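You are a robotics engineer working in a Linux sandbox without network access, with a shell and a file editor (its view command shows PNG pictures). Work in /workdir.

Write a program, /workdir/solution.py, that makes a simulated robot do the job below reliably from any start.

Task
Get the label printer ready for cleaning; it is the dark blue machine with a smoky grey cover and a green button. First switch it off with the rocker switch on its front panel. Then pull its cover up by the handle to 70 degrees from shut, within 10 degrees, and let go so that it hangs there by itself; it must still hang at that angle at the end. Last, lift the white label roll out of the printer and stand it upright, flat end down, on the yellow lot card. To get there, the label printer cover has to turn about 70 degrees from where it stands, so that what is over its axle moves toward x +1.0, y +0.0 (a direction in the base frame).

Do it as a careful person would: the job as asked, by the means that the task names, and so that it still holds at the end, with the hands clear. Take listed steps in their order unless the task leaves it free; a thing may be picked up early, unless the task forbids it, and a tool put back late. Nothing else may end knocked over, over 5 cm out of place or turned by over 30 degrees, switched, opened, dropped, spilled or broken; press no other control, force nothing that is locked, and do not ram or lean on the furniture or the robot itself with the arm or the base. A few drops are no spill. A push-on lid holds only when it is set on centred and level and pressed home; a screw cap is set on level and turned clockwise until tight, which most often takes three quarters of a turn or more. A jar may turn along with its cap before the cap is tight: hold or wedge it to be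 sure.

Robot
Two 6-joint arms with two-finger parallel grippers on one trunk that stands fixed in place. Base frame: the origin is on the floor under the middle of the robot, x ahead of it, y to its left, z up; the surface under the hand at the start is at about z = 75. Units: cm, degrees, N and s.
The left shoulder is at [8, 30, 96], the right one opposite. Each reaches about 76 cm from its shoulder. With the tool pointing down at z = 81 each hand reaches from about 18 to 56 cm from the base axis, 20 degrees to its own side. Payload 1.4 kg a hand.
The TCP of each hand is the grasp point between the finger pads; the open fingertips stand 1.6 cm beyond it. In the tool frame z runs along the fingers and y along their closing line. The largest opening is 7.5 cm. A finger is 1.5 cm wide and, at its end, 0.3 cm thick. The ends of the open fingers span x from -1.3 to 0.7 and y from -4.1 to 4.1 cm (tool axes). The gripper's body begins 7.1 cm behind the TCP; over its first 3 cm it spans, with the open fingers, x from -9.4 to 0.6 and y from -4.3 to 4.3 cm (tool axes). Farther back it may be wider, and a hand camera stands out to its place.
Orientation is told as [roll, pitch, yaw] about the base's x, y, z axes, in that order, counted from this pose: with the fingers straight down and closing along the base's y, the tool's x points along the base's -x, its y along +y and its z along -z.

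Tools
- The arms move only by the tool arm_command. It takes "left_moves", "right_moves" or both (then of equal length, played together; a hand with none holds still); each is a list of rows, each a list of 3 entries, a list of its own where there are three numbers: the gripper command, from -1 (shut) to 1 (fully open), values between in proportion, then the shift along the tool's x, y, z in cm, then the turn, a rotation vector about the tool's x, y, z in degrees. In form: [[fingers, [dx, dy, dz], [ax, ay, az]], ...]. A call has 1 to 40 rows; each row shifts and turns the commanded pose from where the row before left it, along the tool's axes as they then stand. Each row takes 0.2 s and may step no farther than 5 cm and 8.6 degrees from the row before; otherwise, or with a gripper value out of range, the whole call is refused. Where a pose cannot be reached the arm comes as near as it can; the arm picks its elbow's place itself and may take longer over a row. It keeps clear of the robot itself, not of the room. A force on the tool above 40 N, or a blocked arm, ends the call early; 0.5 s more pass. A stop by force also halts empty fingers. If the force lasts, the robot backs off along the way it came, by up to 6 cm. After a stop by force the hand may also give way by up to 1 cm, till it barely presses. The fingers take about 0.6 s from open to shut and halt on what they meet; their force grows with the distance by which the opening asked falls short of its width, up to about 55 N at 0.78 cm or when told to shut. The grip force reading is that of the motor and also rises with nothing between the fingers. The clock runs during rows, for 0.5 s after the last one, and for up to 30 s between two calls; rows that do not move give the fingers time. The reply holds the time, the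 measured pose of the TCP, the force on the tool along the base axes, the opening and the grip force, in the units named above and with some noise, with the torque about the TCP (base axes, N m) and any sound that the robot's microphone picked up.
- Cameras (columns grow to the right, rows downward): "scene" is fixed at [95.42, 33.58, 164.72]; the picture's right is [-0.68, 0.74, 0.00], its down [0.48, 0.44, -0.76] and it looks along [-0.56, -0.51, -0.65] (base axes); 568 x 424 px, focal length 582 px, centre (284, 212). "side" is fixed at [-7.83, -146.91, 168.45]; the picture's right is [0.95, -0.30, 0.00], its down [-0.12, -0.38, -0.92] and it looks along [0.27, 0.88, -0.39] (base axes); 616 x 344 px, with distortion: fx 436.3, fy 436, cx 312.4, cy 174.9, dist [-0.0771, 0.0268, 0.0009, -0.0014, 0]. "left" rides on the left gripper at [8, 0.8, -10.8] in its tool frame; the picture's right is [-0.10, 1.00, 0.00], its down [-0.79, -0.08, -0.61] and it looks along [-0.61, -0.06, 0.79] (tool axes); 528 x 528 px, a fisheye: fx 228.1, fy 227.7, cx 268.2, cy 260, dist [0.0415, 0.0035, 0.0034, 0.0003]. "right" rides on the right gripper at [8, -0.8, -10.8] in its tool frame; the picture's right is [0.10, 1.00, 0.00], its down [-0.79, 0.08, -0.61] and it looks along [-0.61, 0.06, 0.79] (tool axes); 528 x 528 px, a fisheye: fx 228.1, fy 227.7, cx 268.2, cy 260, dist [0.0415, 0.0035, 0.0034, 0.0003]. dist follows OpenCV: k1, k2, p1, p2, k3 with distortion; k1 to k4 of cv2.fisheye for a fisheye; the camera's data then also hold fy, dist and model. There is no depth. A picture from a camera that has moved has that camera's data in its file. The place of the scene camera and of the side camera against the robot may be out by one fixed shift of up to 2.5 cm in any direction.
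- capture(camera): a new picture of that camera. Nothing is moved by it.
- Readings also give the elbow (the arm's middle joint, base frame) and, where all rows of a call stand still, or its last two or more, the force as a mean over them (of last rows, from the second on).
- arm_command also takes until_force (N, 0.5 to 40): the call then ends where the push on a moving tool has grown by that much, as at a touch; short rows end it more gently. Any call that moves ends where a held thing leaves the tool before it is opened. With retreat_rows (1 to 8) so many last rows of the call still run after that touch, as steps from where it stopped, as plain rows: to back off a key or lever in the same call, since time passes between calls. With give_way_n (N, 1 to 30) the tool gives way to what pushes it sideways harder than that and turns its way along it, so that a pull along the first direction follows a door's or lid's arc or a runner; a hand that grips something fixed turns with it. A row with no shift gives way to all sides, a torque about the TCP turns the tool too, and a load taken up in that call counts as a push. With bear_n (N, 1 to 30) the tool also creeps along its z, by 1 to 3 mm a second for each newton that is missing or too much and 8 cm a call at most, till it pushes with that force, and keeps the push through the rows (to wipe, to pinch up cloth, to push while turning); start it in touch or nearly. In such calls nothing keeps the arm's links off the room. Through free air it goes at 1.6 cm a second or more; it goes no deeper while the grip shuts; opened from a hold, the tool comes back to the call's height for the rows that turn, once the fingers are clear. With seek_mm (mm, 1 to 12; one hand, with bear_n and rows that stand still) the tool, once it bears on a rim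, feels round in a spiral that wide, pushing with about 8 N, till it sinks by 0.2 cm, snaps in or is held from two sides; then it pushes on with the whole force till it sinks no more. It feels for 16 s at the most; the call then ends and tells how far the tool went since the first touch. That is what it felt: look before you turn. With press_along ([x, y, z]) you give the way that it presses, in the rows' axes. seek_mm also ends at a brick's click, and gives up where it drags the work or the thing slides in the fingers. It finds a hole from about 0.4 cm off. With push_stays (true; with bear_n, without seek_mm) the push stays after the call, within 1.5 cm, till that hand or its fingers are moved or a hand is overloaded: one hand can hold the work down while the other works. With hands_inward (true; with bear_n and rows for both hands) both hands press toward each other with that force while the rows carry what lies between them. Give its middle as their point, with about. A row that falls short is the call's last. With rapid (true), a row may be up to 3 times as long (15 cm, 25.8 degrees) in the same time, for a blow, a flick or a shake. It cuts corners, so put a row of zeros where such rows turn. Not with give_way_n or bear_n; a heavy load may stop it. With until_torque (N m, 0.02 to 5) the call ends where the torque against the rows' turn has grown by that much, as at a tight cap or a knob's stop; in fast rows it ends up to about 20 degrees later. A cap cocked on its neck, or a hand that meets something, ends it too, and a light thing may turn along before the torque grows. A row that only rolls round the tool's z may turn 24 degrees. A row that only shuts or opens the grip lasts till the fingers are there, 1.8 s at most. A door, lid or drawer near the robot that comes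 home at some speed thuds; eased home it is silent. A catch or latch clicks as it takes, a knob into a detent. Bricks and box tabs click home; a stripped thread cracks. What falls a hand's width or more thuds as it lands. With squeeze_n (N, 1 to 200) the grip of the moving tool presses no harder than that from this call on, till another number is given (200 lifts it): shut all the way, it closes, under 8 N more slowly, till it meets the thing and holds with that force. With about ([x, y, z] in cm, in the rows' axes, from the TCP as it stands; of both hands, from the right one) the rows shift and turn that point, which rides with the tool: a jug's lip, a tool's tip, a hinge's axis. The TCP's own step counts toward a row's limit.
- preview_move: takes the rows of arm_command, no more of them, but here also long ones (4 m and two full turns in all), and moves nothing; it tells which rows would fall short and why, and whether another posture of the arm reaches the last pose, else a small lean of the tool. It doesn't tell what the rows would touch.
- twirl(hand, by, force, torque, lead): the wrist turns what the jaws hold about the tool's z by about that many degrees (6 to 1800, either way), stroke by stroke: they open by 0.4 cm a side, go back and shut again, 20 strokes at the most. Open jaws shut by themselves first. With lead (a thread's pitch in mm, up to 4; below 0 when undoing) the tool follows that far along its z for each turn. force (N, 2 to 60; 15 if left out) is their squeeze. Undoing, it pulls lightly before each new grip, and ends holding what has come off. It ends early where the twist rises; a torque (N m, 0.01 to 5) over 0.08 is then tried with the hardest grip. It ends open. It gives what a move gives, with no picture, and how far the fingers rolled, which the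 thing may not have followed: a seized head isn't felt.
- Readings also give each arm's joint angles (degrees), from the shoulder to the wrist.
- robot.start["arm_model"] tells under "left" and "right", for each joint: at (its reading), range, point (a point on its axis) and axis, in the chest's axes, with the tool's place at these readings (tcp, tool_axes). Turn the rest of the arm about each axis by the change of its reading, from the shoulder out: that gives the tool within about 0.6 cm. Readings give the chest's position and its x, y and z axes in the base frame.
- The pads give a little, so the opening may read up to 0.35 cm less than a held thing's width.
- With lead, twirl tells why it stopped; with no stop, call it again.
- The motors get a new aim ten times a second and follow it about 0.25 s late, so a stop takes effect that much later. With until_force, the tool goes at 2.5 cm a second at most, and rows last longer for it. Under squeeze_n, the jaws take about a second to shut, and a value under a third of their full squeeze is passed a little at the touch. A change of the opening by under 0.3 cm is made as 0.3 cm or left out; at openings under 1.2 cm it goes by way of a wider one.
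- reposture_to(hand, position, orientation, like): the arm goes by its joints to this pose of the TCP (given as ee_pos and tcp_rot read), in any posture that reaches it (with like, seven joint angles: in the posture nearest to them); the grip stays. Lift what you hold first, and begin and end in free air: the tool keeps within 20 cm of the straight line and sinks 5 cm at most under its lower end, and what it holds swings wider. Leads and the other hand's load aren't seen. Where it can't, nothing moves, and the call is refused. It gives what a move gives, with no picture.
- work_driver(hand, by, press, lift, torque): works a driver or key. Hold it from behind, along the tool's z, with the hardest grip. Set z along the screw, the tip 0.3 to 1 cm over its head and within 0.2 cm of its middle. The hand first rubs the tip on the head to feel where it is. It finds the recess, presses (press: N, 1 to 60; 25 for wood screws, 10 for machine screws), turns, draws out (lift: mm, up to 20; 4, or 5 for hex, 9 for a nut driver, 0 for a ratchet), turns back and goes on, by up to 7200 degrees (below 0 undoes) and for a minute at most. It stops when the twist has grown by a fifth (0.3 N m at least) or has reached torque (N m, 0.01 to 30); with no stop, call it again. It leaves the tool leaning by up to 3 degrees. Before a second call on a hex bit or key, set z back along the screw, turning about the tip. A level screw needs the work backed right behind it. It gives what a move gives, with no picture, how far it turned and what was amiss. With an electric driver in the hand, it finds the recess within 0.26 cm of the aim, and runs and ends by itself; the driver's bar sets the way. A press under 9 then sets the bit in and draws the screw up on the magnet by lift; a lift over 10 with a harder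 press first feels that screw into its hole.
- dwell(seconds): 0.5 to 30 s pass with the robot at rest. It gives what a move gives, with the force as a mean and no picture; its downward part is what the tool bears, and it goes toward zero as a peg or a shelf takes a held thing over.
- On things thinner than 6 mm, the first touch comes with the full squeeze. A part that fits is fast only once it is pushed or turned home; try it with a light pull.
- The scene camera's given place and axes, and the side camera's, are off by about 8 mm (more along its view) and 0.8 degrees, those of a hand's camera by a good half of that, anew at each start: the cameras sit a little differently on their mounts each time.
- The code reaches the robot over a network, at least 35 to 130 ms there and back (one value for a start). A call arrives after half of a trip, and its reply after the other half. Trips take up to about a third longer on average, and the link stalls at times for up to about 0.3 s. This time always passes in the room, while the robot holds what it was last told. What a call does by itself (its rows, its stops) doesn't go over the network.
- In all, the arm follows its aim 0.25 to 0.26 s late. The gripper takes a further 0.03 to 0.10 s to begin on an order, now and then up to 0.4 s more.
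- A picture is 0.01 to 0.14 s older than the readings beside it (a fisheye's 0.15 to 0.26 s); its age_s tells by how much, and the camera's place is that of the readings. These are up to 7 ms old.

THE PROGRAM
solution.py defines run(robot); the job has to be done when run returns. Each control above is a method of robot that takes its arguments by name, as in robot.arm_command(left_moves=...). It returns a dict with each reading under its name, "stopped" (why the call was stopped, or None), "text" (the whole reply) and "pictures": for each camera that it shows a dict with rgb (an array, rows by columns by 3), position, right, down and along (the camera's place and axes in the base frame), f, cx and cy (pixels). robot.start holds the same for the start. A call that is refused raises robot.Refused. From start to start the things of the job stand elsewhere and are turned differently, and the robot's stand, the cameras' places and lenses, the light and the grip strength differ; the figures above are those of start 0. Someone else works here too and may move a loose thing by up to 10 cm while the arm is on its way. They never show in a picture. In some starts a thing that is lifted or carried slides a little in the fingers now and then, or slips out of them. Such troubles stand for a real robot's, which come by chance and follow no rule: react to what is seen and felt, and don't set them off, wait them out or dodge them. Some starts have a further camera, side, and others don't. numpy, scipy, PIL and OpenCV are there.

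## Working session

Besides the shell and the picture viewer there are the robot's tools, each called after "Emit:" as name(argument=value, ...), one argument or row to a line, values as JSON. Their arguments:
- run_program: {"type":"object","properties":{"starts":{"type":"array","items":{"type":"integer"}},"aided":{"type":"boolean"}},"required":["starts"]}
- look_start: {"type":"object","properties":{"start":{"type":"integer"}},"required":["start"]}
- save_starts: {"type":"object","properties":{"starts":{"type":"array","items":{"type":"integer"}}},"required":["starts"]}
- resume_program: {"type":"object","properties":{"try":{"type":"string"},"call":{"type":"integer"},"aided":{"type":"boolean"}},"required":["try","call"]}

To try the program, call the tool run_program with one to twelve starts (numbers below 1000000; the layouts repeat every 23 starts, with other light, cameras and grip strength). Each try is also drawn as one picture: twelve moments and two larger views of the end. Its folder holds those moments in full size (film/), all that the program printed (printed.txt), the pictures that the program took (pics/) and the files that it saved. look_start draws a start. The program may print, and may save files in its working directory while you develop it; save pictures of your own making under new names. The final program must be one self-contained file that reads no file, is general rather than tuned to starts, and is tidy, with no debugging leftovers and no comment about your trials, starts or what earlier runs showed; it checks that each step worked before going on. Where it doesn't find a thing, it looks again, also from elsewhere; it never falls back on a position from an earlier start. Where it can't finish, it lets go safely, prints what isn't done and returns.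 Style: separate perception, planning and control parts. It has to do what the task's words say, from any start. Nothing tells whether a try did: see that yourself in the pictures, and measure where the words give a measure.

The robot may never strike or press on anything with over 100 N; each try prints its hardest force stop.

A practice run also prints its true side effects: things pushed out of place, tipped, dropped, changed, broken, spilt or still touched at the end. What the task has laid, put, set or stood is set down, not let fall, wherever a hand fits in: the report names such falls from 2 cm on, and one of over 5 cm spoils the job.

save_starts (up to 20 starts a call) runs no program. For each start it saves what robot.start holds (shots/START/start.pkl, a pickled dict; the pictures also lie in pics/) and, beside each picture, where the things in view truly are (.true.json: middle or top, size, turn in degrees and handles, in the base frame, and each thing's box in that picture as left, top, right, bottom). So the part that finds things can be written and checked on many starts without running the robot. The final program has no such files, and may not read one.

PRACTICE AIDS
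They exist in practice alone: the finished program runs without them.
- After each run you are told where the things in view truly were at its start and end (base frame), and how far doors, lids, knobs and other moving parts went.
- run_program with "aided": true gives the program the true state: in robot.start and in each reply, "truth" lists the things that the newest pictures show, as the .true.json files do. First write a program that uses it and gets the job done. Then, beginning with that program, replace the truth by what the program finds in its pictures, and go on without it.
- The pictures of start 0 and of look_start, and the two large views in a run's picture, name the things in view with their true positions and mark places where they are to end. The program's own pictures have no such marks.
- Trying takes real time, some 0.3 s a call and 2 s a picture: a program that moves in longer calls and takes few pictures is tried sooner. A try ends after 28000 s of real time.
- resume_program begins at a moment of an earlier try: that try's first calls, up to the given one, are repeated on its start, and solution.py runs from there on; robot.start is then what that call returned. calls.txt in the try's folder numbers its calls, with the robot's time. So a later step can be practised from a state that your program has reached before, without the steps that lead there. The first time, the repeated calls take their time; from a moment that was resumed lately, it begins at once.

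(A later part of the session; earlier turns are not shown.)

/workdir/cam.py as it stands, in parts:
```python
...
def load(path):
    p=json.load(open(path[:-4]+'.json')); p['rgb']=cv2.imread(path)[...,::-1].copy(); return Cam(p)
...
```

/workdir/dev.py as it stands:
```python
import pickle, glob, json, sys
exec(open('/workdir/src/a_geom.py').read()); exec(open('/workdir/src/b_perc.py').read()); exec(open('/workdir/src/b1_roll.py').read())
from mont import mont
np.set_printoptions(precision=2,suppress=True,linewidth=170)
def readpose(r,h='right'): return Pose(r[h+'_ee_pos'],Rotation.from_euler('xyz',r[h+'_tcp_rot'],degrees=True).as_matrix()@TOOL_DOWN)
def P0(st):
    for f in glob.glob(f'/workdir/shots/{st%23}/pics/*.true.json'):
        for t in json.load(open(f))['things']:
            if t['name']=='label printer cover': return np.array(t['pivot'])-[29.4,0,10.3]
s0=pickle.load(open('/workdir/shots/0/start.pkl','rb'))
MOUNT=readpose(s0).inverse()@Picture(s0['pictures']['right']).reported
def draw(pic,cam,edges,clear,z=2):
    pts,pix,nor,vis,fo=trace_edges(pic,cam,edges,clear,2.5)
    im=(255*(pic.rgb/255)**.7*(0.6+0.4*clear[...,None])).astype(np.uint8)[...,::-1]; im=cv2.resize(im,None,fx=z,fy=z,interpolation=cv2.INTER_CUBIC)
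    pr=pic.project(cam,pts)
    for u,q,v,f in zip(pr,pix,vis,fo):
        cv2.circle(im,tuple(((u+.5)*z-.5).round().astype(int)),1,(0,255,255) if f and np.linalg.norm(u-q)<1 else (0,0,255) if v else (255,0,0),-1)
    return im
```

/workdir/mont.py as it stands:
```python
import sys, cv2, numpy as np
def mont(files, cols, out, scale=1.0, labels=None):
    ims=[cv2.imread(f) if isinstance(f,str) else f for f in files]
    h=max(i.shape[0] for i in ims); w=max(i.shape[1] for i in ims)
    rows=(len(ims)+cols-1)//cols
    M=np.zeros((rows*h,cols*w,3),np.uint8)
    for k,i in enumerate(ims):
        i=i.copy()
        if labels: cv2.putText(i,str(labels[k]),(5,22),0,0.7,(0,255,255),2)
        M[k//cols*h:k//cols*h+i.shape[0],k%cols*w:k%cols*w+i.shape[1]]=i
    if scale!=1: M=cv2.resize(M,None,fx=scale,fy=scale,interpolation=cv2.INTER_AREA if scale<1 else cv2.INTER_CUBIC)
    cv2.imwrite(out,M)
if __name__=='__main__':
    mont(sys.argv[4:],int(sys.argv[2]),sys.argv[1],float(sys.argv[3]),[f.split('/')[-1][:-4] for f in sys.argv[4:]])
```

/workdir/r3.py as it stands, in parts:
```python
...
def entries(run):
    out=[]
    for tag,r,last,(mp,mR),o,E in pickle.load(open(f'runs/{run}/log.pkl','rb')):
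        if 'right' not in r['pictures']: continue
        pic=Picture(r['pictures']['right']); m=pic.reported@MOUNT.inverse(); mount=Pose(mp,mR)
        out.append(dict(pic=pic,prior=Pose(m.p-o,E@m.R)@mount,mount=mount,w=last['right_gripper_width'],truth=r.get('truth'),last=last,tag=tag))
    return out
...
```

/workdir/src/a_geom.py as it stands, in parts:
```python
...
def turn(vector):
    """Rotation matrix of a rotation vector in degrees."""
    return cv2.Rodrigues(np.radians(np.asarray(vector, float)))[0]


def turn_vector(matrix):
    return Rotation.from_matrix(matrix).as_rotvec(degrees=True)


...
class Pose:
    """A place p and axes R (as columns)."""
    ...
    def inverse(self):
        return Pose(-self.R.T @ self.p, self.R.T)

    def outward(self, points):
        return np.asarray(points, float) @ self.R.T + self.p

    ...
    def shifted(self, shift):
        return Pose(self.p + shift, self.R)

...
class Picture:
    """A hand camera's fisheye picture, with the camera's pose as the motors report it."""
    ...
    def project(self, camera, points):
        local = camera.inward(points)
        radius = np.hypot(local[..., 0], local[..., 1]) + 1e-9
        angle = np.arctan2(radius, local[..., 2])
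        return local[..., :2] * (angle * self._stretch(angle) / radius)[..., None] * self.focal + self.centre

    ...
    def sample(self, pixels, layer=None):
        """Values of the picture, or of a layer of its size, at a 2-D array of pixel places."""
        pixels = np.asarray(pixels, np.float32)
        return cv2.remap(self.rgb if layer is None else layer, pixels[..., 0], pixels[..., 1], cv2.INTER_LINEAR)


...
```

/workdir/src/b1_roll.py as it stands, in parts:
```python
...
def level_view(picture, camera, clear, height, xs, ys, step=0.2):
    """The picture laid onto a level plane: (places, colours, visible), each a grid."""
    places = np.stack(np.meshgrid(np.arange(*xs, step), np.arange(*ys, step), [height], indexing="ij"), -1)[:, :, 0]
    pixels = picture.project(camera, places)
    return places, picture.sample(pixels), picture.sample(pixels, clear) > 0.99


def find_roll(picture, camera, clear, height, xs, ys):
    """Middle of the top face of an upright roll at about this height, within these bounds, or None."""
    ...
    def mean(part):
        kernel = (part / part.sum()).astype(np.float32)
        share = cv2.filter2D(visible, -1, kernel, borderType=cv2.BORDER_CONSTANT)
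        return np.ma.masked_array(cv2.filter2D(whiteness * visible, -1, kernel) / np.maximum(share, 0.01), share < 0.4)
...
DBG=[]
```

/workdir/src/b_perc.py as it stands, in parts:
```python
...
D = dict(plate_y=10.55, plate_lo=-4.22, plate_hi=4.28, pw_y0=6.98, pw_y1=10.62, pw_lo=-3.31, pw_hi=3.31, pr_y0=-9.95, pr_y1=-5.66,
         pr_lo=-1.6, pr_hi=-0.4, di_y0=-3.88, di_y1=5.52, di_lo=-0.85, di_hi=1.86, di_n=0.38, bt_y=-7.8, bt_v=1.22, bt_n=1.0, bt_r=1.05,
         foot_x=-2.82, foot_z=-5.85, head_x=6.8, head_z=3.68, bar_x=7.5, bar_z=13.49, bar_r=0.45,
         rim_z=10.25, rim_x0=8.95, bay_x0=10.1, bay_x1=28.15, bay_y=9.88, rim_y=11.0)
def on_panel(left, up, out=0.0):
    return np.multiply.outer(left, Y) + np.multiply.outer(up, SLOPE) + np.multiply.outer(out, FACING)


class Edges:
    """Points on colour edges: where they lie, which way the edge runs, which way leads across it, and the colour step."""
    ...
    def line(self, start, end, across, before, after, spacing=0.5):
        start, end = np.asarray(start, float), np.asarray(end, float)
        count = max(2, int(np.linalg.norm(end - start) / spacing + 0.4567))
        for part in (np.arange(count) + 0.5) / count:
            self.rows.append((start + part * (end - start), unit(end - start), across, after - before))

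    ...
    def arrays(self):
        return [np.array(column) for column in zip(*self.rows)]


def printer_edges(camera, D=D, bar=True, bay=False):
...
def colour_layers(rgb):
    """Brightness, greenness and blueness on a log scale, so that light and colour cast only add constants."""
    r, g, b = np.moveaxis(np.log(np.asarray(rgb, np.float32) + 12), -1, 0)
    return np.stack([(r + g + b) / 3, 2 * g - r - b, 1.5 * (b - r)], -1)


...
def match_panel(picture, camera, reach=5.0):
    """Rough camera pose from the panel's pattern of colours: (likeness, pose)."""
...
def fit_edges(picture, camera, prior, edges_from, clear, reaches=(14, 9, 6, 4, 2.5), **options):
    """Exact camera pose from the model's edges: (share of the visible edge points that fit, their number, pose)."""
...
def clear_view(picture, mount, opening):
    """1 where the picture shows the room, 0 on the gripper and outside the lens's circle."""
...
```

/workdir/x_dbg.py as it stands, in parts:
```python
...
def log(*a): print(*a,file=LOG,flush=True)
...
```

View /workdir/v/a.png

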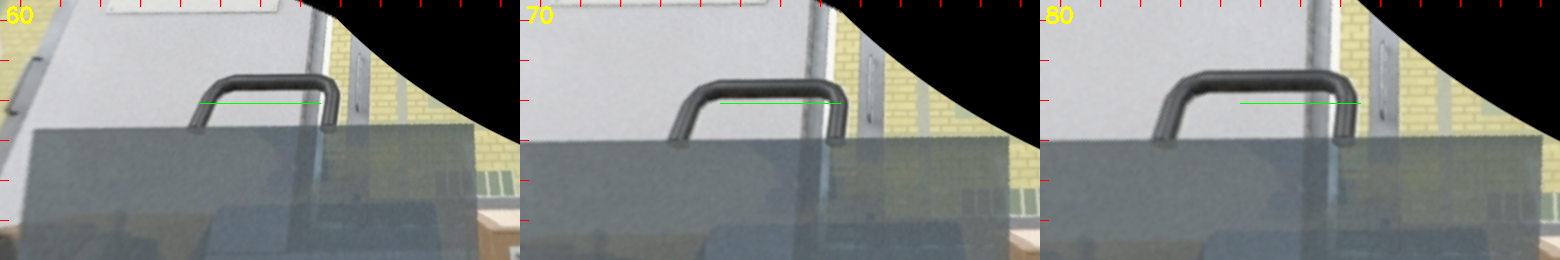

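```bash
cd /workdir && cat > src/b1b_more.py <<'EOF'


HINGE = np.array([29.4, 0.0, 10.3])
HANDLE = np.array([-21.8, 0.0, 3.2])  # middle of the bar, from the hinge, with the cover shut
HANDLE_SPAN, HANDLE_BEND, HANDLE_RISE = 3.8, 1.0, 30.0
TABLE = -6.3
CARD_SIZE = np.array([7.6, 12.7])
YELLOW = np.array([190.0, 165.0, 55.0])


def cover_frame(angle):
    return Pose(HINGE, turn(Y * angle))


def measure_cover(picture, camera, clear):
    """The cover's angle from the size and place of its U-shaped handle, or None."""
    step, play = 0.1, 18
    left, out = np.meshgrid(step * np.arange(-52 - play, 53 + play), step * np.arange(-18 - play, 13 + play))
    corner = np.maximum(np.stack([np.abs(left) - HANDLE_SPAN, out]) + HANDLE_BEND, 0)
    off_tube = np.abs(np.linalg.norm(corner, axis=0) - HANDLE_BEND)[play:-play, play:-play]
    pattern = np.clip((off_tube - 0.3) / 0.3, 0, 1).astype(np.float32)
    weight = ((off_tube < 0.9) | (out[play:-play, play:-play] > -1)).astype(np.float32)
    places = HANDLE + np.multiply.outer(left, Y) + np.multiply.outer(out, turn(Y * HANDLE_RISE) @ -X)
    brightness = colour_layers(picture.rgb)[..., 0]
    best = (0.7, None)
    for angle in np.arange(30.0, 101.0):
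        pixels = picture.project(camera, cover_frame(angle).outward(places))
        if picture.sample(pixels, clear)[play:-play, play:-play].mean() > 0.8:
            scores = cv2.matchTemplate(picture.sample(pixels, brightness), pattern, cv2.TM_CCOEFF_NORMED, mask=weight)
            best = max(best, (np.nan_to_num(scores, posinf=0.0).max(), angle), key=lambda pair: pair[0])
    DBG.append(best)
    return best[1]


def display_glow(picture, camera):
    """Share of the display that glows green."""
    left, up = np.meshgrid(np.arange(D['di_y0'] + 0.4, D['di_y1'] - 0.4, 0.1), np.arange(D['di_lo'] + 0.4, D['di_hi'] - 0.4, 0.1))
    red, green, blue = np.moveaxis(picture.sample(picture.project(camera, on_panel(left, up, D['di_n']))), -1, 0)
    return np.mean(green - red > 25)


def card_edges(camera):
    edges = Edges()
    half = CARD_SIZE / 2
    for side in (1, -1):
        edges.line((side * half[0], 0.3 - half[1], 0), (side * half[0], half[1] - 0.3, 0), side * X, YELLOW, YELLOW + (0, 0, 50), 0.3)
        edges.line((0.3 - half[0], side * half[1], 0), (half[0] - 0.3, side * half[1], 0), side * Y, YELLOW, YELLOW + (0, 0, 50), 0.3)
    return edges.arrays()


def find_card(picture, camera, clear):
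    """The yellow card's pose on the table in front of the printer, or None."""
    step = 0.25
    places, colours, visible = level_view(picture, camera, clear, TABLE, (-38, 0), (-24, 30), step)
    red, green, blue = np.moveaxis(np.log(colours + 12), -1, 0)
    yellowness = np.minimum(red, green) - blue
    if visible.mean() < 0.05:
        return None
    mask = visible & (yellowness > np.median(yellowness[visible]) + 0.22)
    mask = cv2.morphologyEx(mask.astype(np.uint8), cv2.MORPH_OPEN, np.ones((3, 3), np.uint8))
    DBG.append((yellowness,visible,mask))
    for outline in sorted(cv2.findContours(mask, cv2.RETR_EXTERNAL, cv2.CHAIN_APPROX_NONE)[0], key=cv2.contourArea, reverse=True)[:3]:
        middle, size, yaw = cv2.minAreaRect(places[outline[:, 0, 1], outline[:, 0, 0], :2].astype(np.float32))
        if np.all(np.abs(np.sort(size) / CARD_SIZE - 1) < 0.25):
            card = fit_card(picture, camera, clear, Pose((*middle, TABLE), turn(Z * (yaw + 90 * (size[0] > size[1])))))
            if card is not None:
                return card
    return None


def fit_card(picture, camera, clear, guess):
    prior = guess.inverse() @ camera
    share, count, seen = fit_edges(picture, prior, prior, card_edges, clear, (9, 5, 3, 2.5), sway=0.5, pivot=np.zeros(3))
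    DBG.append((share, count))
    return camera @ seen.inverse() if share > 0.6 and count > 45 else None
EOF
sed -i "s#exec(open('/workdir/src/b1_roll.py').read())#exec(open('/workdir/src/b1_roll.py').read()); exec(open('/workdir/src/b1b_more.py').read())#" dev.py
cat > c3.py <<'EOF'
from r3 import *
import time
for run in ('008_start1','009_start0','009_start9','009_start19','009_start21'):
    es=entries(run); out=[]
    for k,e in enumerate(es):
        if k==0: continue
        pic=e['pic']; clear=clear_view(pic,e['mount'],e['w']); T={t['name']:t for t in e['truth']}
        if 'label printer cover' not in T: continue
        ang=T['label printer cover']['now']
        if k<4 or k>len(es)-7:
            q,n,c=fit_edges(pic,e['prior'],e['prior'],lambda c:printer_edges(c,bar=ang<1,bay=ang>50),clear)
            t0=time.time(); m=measure_cover(pic,c,clear); t=time.time()-t0
            print(run,k,'q %.2f %d'%(q,n),c.p,'sw',T.get('label printer power switch',{}).get('now'),'glow %.2f'%display_glow(pic,c),'ang',ang,m,'%.2f %.1fs'%(DBG[-1][0],t))
EOF
python3 c3.py
```

```text
008_start1 1 q 0.26 60 [-13.32  -1.66  29.9 ] sw 50.0 glow 0.09 ang -0.0 None 0.70 0.0s
008_start1 2 q 0.96 212 [-16.23   7.03  10.12] sw 50.0 glow 0.75 ang -0.0 None 0.70 0.0s
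008_start1 3 q 0.90 190 [-13.68   7.85   7.74] sw 50.0 glow 0.65 ang -0.0 None 0.70 0.0s
008_start1 19 q 1.00 38 [13.55  8.37 31.87] sw -0.0 glow 0.00 ang 69.5 None 0.70 0.1s
008_start1 20 q 1.00 39 [13.41  8.58 31.94] sw -0.0 glow 0.00 ang 69.5 72.0 0.88 0.1s
008_start1 21 q 0.93 56 [ 4.86  7.65 31.57] sw -0.0 glow 0.00 ang 69.1 70.0 0.85 0.2s
008_start1 22 q 0.97 193 [-14.44  -0.35  25.89] sw -0.0 glow 0.00 ang 69.1 77.0 0.91 0.2s
008_start1 23 q 0.97 189 [-8.26  0.01 29.16] sw -0.0 glow 0.00 ang 69.1 75.0 0.89 0.2s
008_start1 24 q 0.95 183 [-7.48 -0.15 28.44] sw -0.0 glow 0.00 ang 69.1 None 0.70 0.2s
009_start0 1 q 1.00 225 [-20.76  -1.19  24.03] sw 50.0 glow 0.94 ang -0.0 None 0.70 0.0s
009_start0 2 q 0.95 219 [-16.03   7.52   9.74] sw 50.0 glow 0.90 ang -0.0 None 0.70 0.0s
009_start0 3 q 0.97 198 [-13.74   8.03   6.69] sw 50.0 glow 0.92 ang -0.0 None 0.70 0.0s
009_start0 24 q 0.98 297 [-19.52  -1.5   26.28] sw -0.0 glow 0.00 ang 68.1 78.0 0.93 0.2s
009_start0 25 q 0.99 337 [-15.69  -1.08  27.7 ] sw -0.0 glow 0.00 ang 68.1 None 0.70 0.2s
009_start0 26 q 0.99 249 [-7.92 -0.62 23.55] sw -0.0 glow 0.00 ang 68.1 None 0.70 0.0s
009_start0 27 q 0.93 151 [-1.9  -4.52 19.03] sw -0.0 glow 0.00 ang 68.1 None 0.70 0.0s
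009_start0 28 q 0.93 216 [ 2.32  6.69 27.9 ] sw -0.0 glow 0.00 ang 68.1 None 0.70 0.1s
009_start0 29 q 0.99 334 [-14.86  -0.75  27.45] sw -0.0 glow 0.00 ang 68.1 None 0.70 0.1s
009_start9 1 q 0.80 177 [-21.51  -1.1   24.56] sw 50.0 glow 0.72 ang -0.0 None 0.70 0.0s
009_start9 2 q 0.96 214 [-16.35   7.7   10.01] sw 50.0 glow 0.72 ang -0.0 None 0.70 0.0s
009_start9 3 q 0.96 196 [-13.7    8.43   7.32] sw 50.0 glow 0.73 ang -0.0 None 0.70 0.0s
009_start9 24 q 0.97 315 [-19.87   0.78  25.73] sw -0.0 glow 0.00 ang 70.3 79.0 0.89 0.2s
009_start9 25 q 0.99 340 [-15.84   0.27  28.23] sw -0.0 glow 0.00 ang 70.3 None 0.70 0.1s
009_start9 26 q 0.95 238 [-8.05 -0.7  24.13] sw -0.0 glow 0.00 ang 70.3 None 0.70 0.0s
009_start9 27 q 0.88 156 [-2.17 -5.06 19.65] sw -0.0 glow 0.00 ang 70.3 None 0.70 0.0s
009_start9 28 q 0.96 229 [ 3.41  5.77 29.95] sw -0.0 glow 0.00 ang 70.3 74.0 0.80 0.1s
009_start9 29 q 0.99 334 [-14.83  -0.45  28.07] sw -0.0 glow 0.00 ang 70.3 None 0.70 0.1s
009_start19 1 q 1.00 223 [-19.94  -0.32  23.94] sw 50.0 glow 0.91 ang -0.0 None 0.70 0.0s
009_start19 2 q 0.96 217 [-14.91   7.71   9.79] sw 50.0 glow 0.84 ang -0.0 None 0.70 0.0s
009_start19 3 q 0.98 189 [-12.44   8.03   6.88] sw 50.0 glow 0.82 ang -0.0 None 0.70 0.0s
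009_start19 23 q 0.97 273 [-18.18  -0.34  26.13] sw -0.0 glow 0.00 ang 68.2 77.0 0.90 0.2s
009_start19 24 q 0.99 337 [-14.25  -0.67  27.54] sw -0.0 glow 0.00 ang 68.2 79.0 0.91 0.2s
009_start19 25 q 0.93 204 [-6.2  -0.82 23.68] sw -0.0 glow 0.00 ang 68.2 None 0.70 0.1s
009_start19 26 q 0.97 139 [-0.61 -4.46 18.91] sw -0.0 glow 0.00 ang 68.2 None 0.70 0.0s
009_start19 27 q 0.95 217 [ 3.67  5.52 28.02] sw -0.0 glow 0.00 ang 68.2 None 0.70 0.1s
009_start19 28 q 0.99 333 [-13.45  -0.7   27.29] sw -0.0 glow 0.00 ang 68.2 None 0.70 0.2s
009_start21 1 q 1.00 224 [-20.86  -1.19  23.94] sw 50.0 glow 0.78 ang -0.0 None 0.70 0.0s
009_start21 2 q 0.96 218 [-15.74   7.39   9.69] sw 50.0 glow 0.75 ang -0.0 None 0.70 0.0s
009_start21 3 q 0.90 185 [-13.31   8.16   7.19] sw 50.0 glow 0.66 ang -0.0 None 0.70 0.0s
009_start21 23 q 0.99 311 [-19.31  -1.34  26.57] sw -0.0 glow 0.00 ang 68.3 79.0 0.93 0.2s
009_start21 24 q 0.99 340 [-15.46  -0.75  27.95] sw -0.0 glow 0.00 ang 68.3 83.0 0.79 0.2s
009_start21 25 q 0.94 217 [-7.38 -0.92 23.84] sw -0.0 glow 0.00 ang 68.3 None 0.70 0.1s
009_start21 26 q 0.97 158 [-1.71 -4.56 19.01] sw -0.0 glow 0.00 ang 68.3 None 0.70 0.0s
009_start21 27 q 0.96 224 [ 2.87  6.46 28.27] sw -0.0 glow 0.00 ang 68.3 None 0.70 0.2s
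009_start21 28 q 0.98 329 [-14.56  -0.77  27.33] sw -0.0 glow 0.00 ang 68.3 None 0.70 0.1s
```

```bash
cd /workdir && cat > c4.py <<'EOF'
from r3 import *
import dev
V=[]
for run,ks in (('008_start1',(20,21,22,23)),('009_start0',(23,24,28)),('009_start9',(23,24,28)),('009_start19',(22,23,24,27)),('009_start21',(22,23,24,27))):
    es=entries(run)
    for k in ks:
        e=es[k]; pic=e['pic']; clear=clear_view(pic,e['mount'],e['w']); T={t['name']:t for t in e['truth']}
        q,n,c=fit_edges(pic,e['prior'],e['prior'],lambda c:printer_edges(c,bar=False,bay=True),clear)
        V.append((pic,c if n>100 else e['prior'],clear,T['label printer cover']['now']))
print([v[1].p.round() for v in V])
for span,bend,rise in ((3.8,1,30),(3.6,1,30),(3.5,1,30),(3.4,1,30),(3.5,1.4,30),(3.5,.7,30),(3.5,1,15),(3.5,1,45)):
    dev.HANDLE_SPAN,dev.HANDLE_BEND,dev.HANDLE_RISE=span,bend,rise
    r=[(measure_cover(*v[:3]),DBG[-1][0],v[3]) for v in V]
    print(span,bend,rise,' '.join('%3.0f'%(a-t) if a else '  -' for a,s,t in r),'%.3f'%np.mean([s for a,s,t in r]))
ims=[]
for pic,c,clear,ang in V:
    left,out=np.meshgrid(np.arange(-7,7,.05),np.arange(-4,3.5,.05)); P=cover_frame(ang).outward(HANDLE+np.multiply.outer(left,Y)+np.multiply.outer(out,turn(Y*30)@-X)); px=pic.project(c,P)
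    im=(255*(pic.sample(px)/255)**.7*(.6+.4*pic.sample(px,clear))[...,None]).astype(np.uint8)[...,::-1].copy()
    cv2.polylines(im,[np.array([(70,40),(70,80),(210,80),(210,40)])],False,(0,255,0)); ims.append(im)
mont(ims,6,'v/a.png')
EOF
python3 c4.py
```

```text
[array([13.,  9., 32.]), array([ 6.,  9., 31.]), array([-14.,  -0.,  26.]), array([-8.,  0., 29.]), array([ 6.,  8., 31.]), array([-20.,  -1.,  26.]), array([ 2.,  7., 28.]), array([ 6.,  9., 32.]), array([-20.,   1.,  26.]), array([ 3.,  6., 30.]), array([ 7.,  8., 32.]), array([-18.,  -0.,  26.]), array([-14.,  -1.,  28.]), array([ 4.,  6., 28.]), array([ 7.,  9., 32.]), array([-19.,  -1.,  27.]), array([-15.,  -1.,  28.]), array([ 3.,  6., 28.])]
3.8 1 30   0   2   8   6   5  10   -   4   9   4   3   9  11   -   4  11  15   - 0.852
3.6 1 30   0  -1   2   2   1   2   -   1   1   4   1   3   2   -   1   2  10   - 0.844
3.5 1 30   0  -2  -1  -2  -0   1   -  -0  -3   3  -0  -1   2   -  -0   2   -   - 0.841
3.4 1 30   0  -4  -3  -5  -1  -3   -  -2  -5   3  -1  -3  -1   -  -2  -1   -   - 0.834
3.5 1.4 30   0  -4  -3  -3  -1  -3   -  -2  -5   3  -1  -2  -0   -  -2  -2   -   - 0.838
3.5 0.7 30   0  -1  -1  -1   1   1   -  -0  -1   4   1   2   1   -  -0   1  15   - 0.837
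3.5 1 15  -0  -2  -1  -2  -0   1   -  -0  -1   4  -0  -1   1   -  -1   1   -   - 0.834
3.5 1 45  -0  -2  -0  -1  -0  -0   -  -0  -2   2  -0   1  -0   -  -1  -0   7   - 0.847
```

View /workdir/v/a.png

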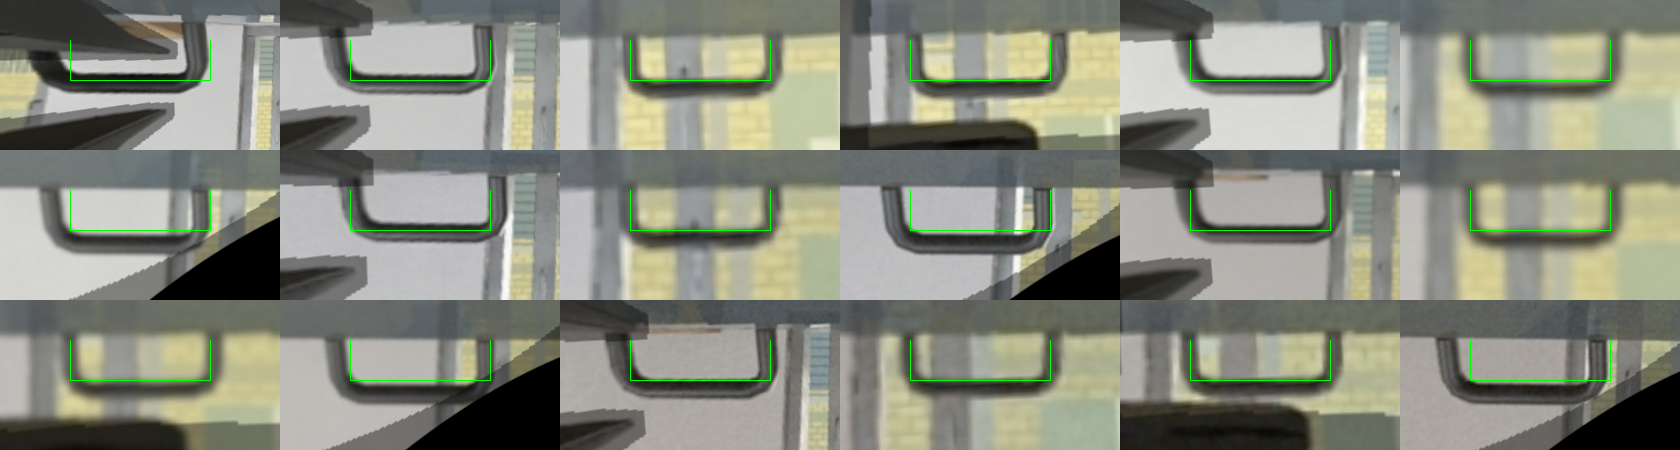

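```bash
cd /workdir && sed -i 's/HANDLE_SPAN, HANDLE_BEND, HANDLE_RISE = 3.8, 1.0, 30.0/HANDLE_SPAN, HANDLE_BEND, HANDLE_RISE = 3.5, 1.0, 45.0/' src/b1b_more.py && cat > c5.py <<'EOF'
from dev import *
ims=[]
def show(pic,c,clear,card):
    y,v,m=[d for d in DBG if len(d)==3][-1]
    im=cv2.applyColorMap(np.clip((y-np.median(y[v]))*250+100,0,255).astype(np.uint8),cv2.COLORMAP_JET); im[~v]//=3
    ims.append(cv2.resize(im[::-1,::-1],None,fx=1.4,fy=1.4))
for k in (8,9,10,18,20):
    e=pickle.load(open(f'runs/014_start9/shot{k:03d}.pkl','rb')); pic=Picture(e['data']); c=Pose(*e['camera']); m=Pose(*e['mount']); clear=clear_view(pic,m,e['w'])
    q,n,c=fit_edges(pic,match_panel(pic,c)[1],c,lambda c:printer_edges(c,bar=False),clear)
    card=find_card(pic,c,clear); show(pic,c,clear,card); print(k,'%.2f'%q,n,card and (card.p,turn_vector(card.R)),DBG[-1] if len(DBG[-1])==2 else '')
    card=fit_card(pic,c,clear,Pose([-19.8,3,-6.3],turn(Z*5))); print('      direct',card and (card.p,turn_vector(card.R)),DBG[-1])
    if k==20: print('roll',find_roll(pic,c,clear,TABLE+5.5,(-30,-10),(-8,14)))
for st in range(0,25):
    s=pickle.load(open(f'shots/{st}/start.pkl','rb')); pic=Picture(s['pictures']['right']); c=pic.reported.shifted(-P0(st)); clear=clear_view(pic,MOUNT,7.5)
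    card=find_card(pic,c,clear); show(pic,c,clear,card)
    T=[t for f in glob.glob(f'shots/{st}/pics/*.true.json') for t in json.load(open(f))['things'] if t['name']=='lot card']
    print(st,T[0]['size'],np.array(T[0]['centre'])-P0(st),card and card.p,DBG[-1] if len(DBG[-1])==2 else '')
mont(ims,6,'v/a.png')
EOF
python3 c5.py
```

```text
8 0.93 200 (array([-19.4 ,   2.8 ,  -6.97]), array([ 0.23, -2.58,  5.05])) (np.float64(0.9166666666666666), 55)
      direct (array([-19.48,   2.52,  -6.62]), array([ 0.13, -2.49,  5.03])) (np.float64(0.8166666666666667), 49)
9 0.97 210 (array([-19.19,   2.88,  -7.36]), array([-0.2 , -2.15,  5.79])) (np.float64(0.7777777777777778), 98)
      direct (array([-19.2 ,   2.88,  -7.36]), array([-0.21, -2.13,  5.78])) (np.float64(0.7619047619047619), 96)
10 0.89 192 (array([-18.9 ,   2.75,  -7.3 ]), array([-0.31, -2.05,  6.65])) (np.float64(0.6349206349206349), 80)
      direct None (np.float64(0.49206349206349204), 62)
18 0.72 137 None 
      direct None (np.float64(0.5476190476190477), 69)
20 0.99 213 None 
      direct None (np.float64(0.49206349206349204), 62)
roll [-20.32   0.81  -1.69]
0 [12.7, 7.6, 0.1] [-19.8   3.   -6.4] None 
1 [12.7, 7.6, 0.1] [-19.8   3.   -6.4] [-20.94   1.83  -8.31] (np.float64(0.925), 74)
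2 [12.7, 7.6, 0.1] [-19.8   3.   -6.4] [-19.88   3.97  -6.53] (np.float64(0.9344262295081968), 114)
3 [12.7, 7.6, 0.1] [-19.8   3.   -6.4] [-20.4    2.13  -6.81] (np.float64(0.6962025316455697), 55)
4 [12.7, 7.6, 0.1] [-19.8   3.   -6.4] None 
5 [12.7, 7.6, 0.1] [-19.8   3.   -6.4] [-18.32   3.14  -7.14] (np.float64(0.9183673469387755), 90)
6 [12.7, 7.6, 0.1] [-19.8   3.   -6.4] [-20.02   2.64  -6.05] (np.float64(1.0), 77)
7 [12.7, 7.6, 0.1] [-19.8   3.   -6.4] [-18.87   3.07  -7.  ] (np.float64(0.7096774193548387), 66)
8 [12.7, 7.6, 0.1] [-19.8   3.   -6.4] [-20.1    2.33  -4.95] (np.float64(0.898876404494382), 80)
9 [12.7, 7.6, 0.1] [-19.8   3.   -6.4] [-22.07   0.85  -7.15] (np.float64(0.8676470588235294), 59)
10 [12.7, 7.6, 0.1] [-19.8   3.   -6.4] None 
11 [12.7, 7.6, 0.1] [-19.8   3.   -6.4] None 
12 [12.7, 7.6, 0.1] [-19.8   3.   -6.4] [-19.31   2.98  -6.45] (np.float64(0.8658536585365854), 71)
13 [12.7, 7.6, 0.1] [-19.8   3.   -6.4] [-18.92   3.38  -6.78] (np.float64(0.8271604938271605), 67)
14 [12.7, 7.6, 0.1] [-19.8   3.   -6.4] [-20.2    1.9   -7.72] (np.float64(0.6976744186046512), 60)
15 [12.7, 7.6, 0.1] [-19.8   3.   -6.4] [-21.75   1.94  -6.4 ] (np.float64(0.8059701492537313), 54)
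16 [12.7, 7.6, 0.1] [-19.8   3.   -6.4] [-20.69   1.68  -4.06] (np.float64(0.984375), 63)
17 [12.7, 7.6, 0.1] [-19.8   3.   -6.4] [-20.7    1.76  -6.52] (np.float64(0.8918918918918919), 66)
18 [12.7, 7.6, 0.1] [-19.8   3.   -6.4] None 
19 [12.7, 7.6, 0.1] [-19.8   3.   -6.4] None (np.float64(0.546875), 35)
20 [12.7, 7.6, 0.1] [-19.8   3.   -6.4] [-19.54   1.88  -5.69] (np.float64(1.0), 81)
21 [12.7, 7.6, 0.1] [-19.8   3.   -6.4] [-17.83   3.49  -6.27] (np.float64(0.8602150537634409), 80)
22 [12.7, 7.6, 0.1] [-19.8   3.   -6.4] [-19.     2.28  -7.16] (np.float64(0.7291666666666666), 70)
23 [12.7, 7.6, 0.1] [-19.8   3.   -6.4] None 
24 [12.7, 7.6, 0.1] [-19.8   3.   -6.4] None (np.float64(0.589041095890411), 43)
```

View /workdir/v/a.png

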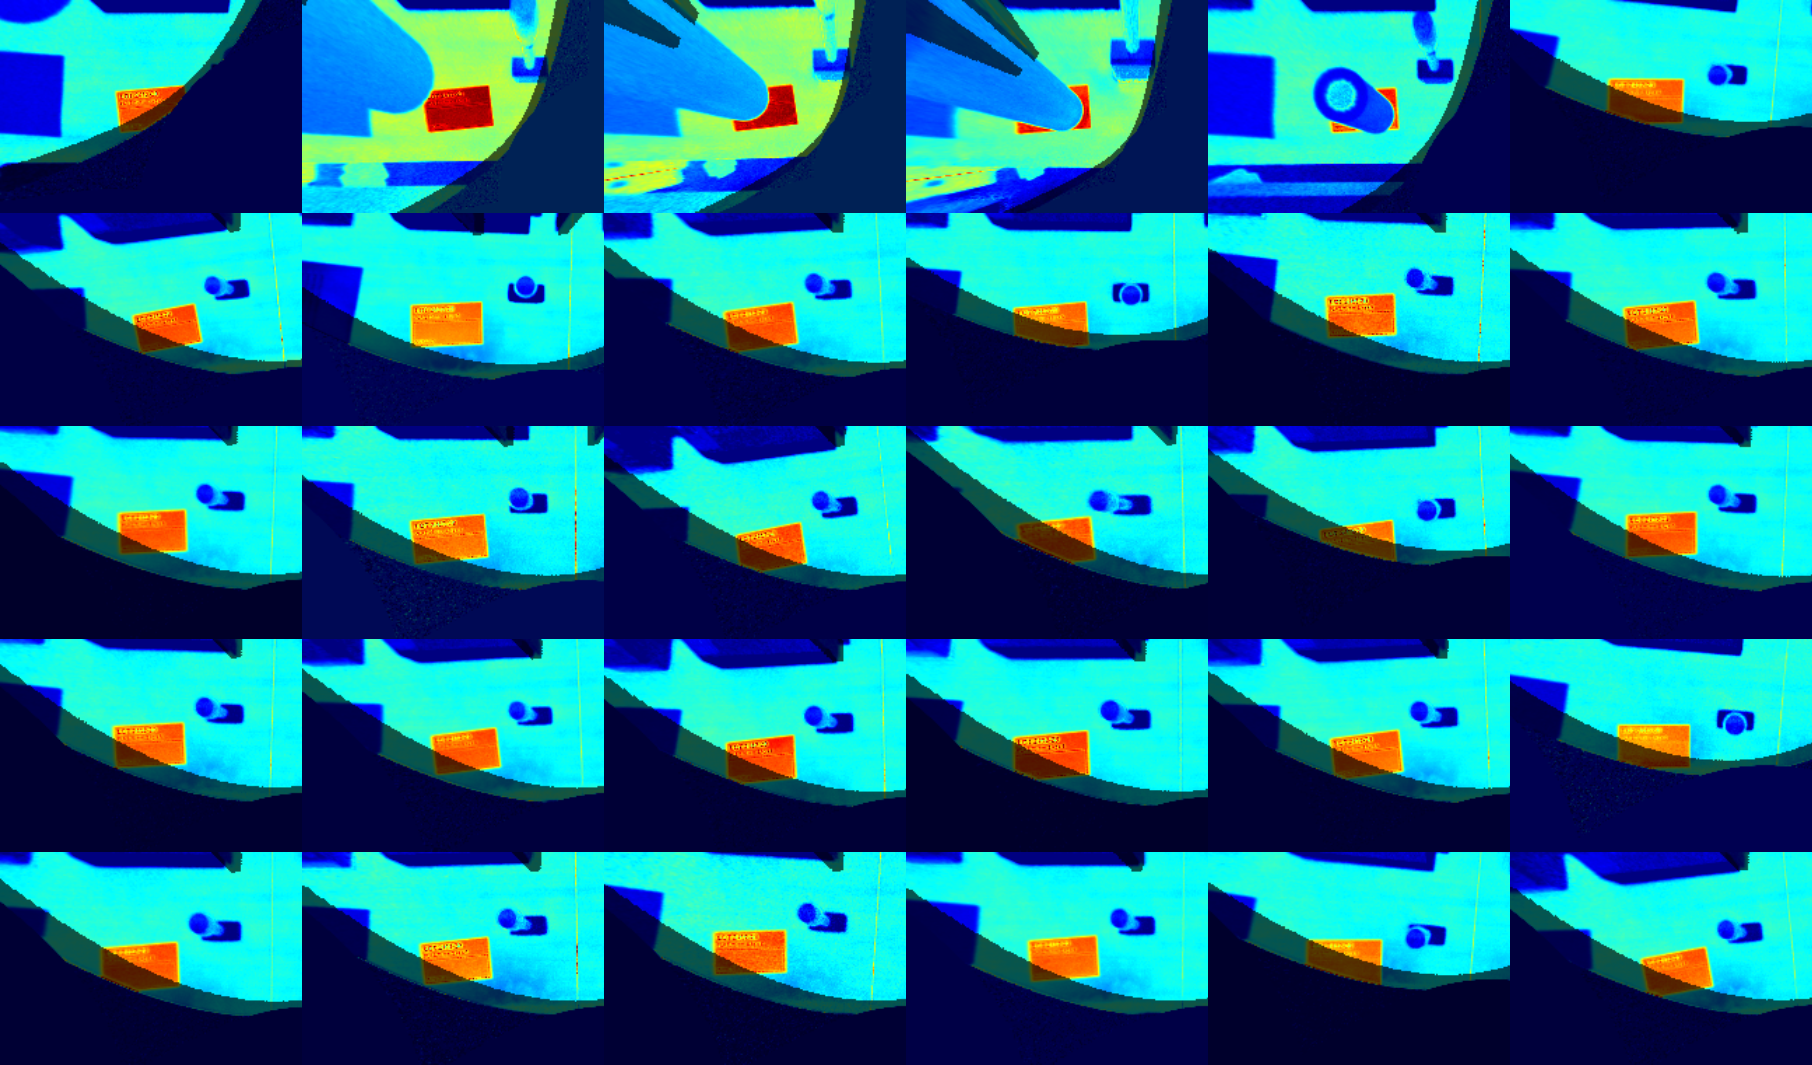

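```bash
cd /workdir && cat ba.py | head -60; ls runs/004_start0 runs/010_start9 runs/011_start4
```

```text
from cam import *
from scipy.optimize import least_squares
np.set_printoptions(precision=2,suppress=True,linewidth=150)
P='runs/003_start1/pics/'
obs={
('012',750,0,0):dict(lTR=(247,459),lBR=(258,608),lBL=(173,611),lTL=(162,462),dTL=(279,493),dTR=(503,480),dBR=(505,541),dBL=(284,556),pTL=(546,526),pTR=(647,521),pBR=(648,551),pBL=(548,555),btn=(602,492),kTL=(160,441),kTR=(657,411),kBR=(664,605),kBL=(176,630),bBL=(171,364),bBR=(645,336),bTL=(128,252),bTR=(668,222),hL=(303,178),hR=(478,166),pinL=(337,368),pinR=(464,360),footL=(188,658),footR=(664,632),barL=(320,154),barR=(458,147)),
('015',550,800,0):dict(lTR=(1032,463),lBR=(1028,632),lBL=(937,636),lTL=(949,466),dTL=(1063,496),dTR=(1294,484),dBR=(1301,555),dBL=(1063,567),pTL=(1343,541),pTR=(1450,537),pBR=(1454,568),pBL=(1346,572),btn=(1398,497),kTL=(950,442),kTR=(1447,413),kBR=(1484,641),kBL=(936,664),bBL=(980,388),bBR=(1422,366),bTL=(946,266),bTR=(1436,237),hL=(1113,209),hR=(1260,199),pinL=(1127,355),pinR=(1254,348),barL=(1125,168),barR=(1245,161)),
('019',480,0,700):dict(lTR=(283,1231),lTL=(173,1272),dTL=(337,1253),dTR=(547,1163),dBR=(570,1226),dBL=(361,1334),pTL=(594,1197),pTR=(660,1167),pBR=(667,1190),pBL=(601,1224),kTL=(165,1243),kBR=(697,1243),bBL=(158,1158),bTL=(92,1005),bTR=(590,920),hL=(284,913),hR=(434,891),pinL=(380,1077),footR=(692,1270),barL=(328,858),barR=(440,848)),
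('026',480,800,700):dict(lBR=(992,1274),lBL=(937,1243),dTL=(1040,1159),dTR=(1241,1236),dBR=(1218,1321),dBL=(1022,1229),pTL=(1270,1332),pBL=(1260,1366),btn=(1337,1322),kTR=(1453,1245),kBL=(935,1263),bBR=(1468,1150),bTR=(1515,1000),bTL=(1007,940),hL=(1155,898),hR=(1308,910),pinL=(1100,1061),pinR=(1216,1090),footL=(943,1293),barL=(1138,858),barR=(1268,862))}
cams=[];rays=[]
for (n,f,ox,oy),o in obs.items():
    c=load(P+n+'_right.png'); v=look(c,[55,-10,89],f); cams.append(c)
    rays.append({k:v.ray(np.array(p,float)-[ox,oy])@c.R for k,p in o.items()})
names=sorted({k for r in rays for k in r})
O=np.array([48.8,-10,81.4]); N=np.array([-.766,0,.643]); V=np.array([.643,0,.766])
X0=[]
for k in names:
    A=np.zeros((3,3));b=np.zeros(3)
    for c,r in zip(cams,rays):
        if k in r: d=c.R@r[k]; M=np.eye(3)-np.outer(d,d); A+=M;b+=M@c.t
    X0.append(np.linalg.solve(A+1e-3*np.eye(3),b+1e-3*O))
def res(x):
    X=dict(zip(names,x[24:].reshape(-1,3))); r=[]
    for i,(c,ry) in enumerate(zip(cams,rays)):
        t=c.t+x[6*i:6*i+3]; R=rv(x[6*i+3:6*i+6])@c.R
        for k,d in ry.items(): r+=list((unit(X[k]-t)-R@d)*228/0.7)
        r+=list(x[6*i:6*i+3]/0.8)+list(x[6*i+3:6*i+6]/4)
    for k in names:
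        if k[0] in 'lpk' and k[1] in 'TB': r.append((X[k]-O)@N/0.1)
    for a,b in [('kTL','kTR'),('kBL','kBR'),('bBL','bBR'),('hL','hR'),('barL','barR'),('pinL','pinR'),('footL','footR')]: r+=list((X[a]-X[b])[[0,2]]/0.05)+[(X[a][1]+X[b][1]+20)/0.2]
    r+=[(X['btn'][1]+17.8)/0.05,((X['lTL'][1]+X['lTR'][1])/2+1.2)/0.05,(X['footL'][2]-75)/0.5,(X['barL'][0]-56.4)/0.1,(X['barL'][2]-94.9)/0.1]
    return np.array(r)
s=least_squares(res,np.r_[np.zeros(24),np.ravel(X0)],loss='soft_l1')
print(s.cost,len(s.fun)); print(s.x[:24].reshape(4,6))
for k,x in zip(names,s.x[24:].reshape(-1,3)): print(k,x-O,'v,n',np.array([(x-O)@V,(x-O)@N]))
for i,c in enumerate(cams):
    tcp=c.t-c.R@np.array([[0.10,1,0],[-.79,.08,-.61],[-.61,.06,.79]])@np.array([8,-.8,-10.8])
    print('tcp',tcp,'err',s.x[6*i:6*i+3]+(rv(s.x[6*i+3:6*i+6])-np.eye(3))@(tcp-c.t))
runs/004_start0:
calls.txt
film
film.png
log.pkl
pics
printed.txt
solution.py

runs/010_start9:
calls.txt
film
film.png
log.txt
pics
printed.txt
shot000.pkl
shot001.pkl
shot002.pkl
shot003.pkl
shot004.pkl
shot005.pkl
solution.py

runs/011_start4:
calls.txt
film
film.png
hyst.npy
log.txt
pics
printed.txt
solution.py
```

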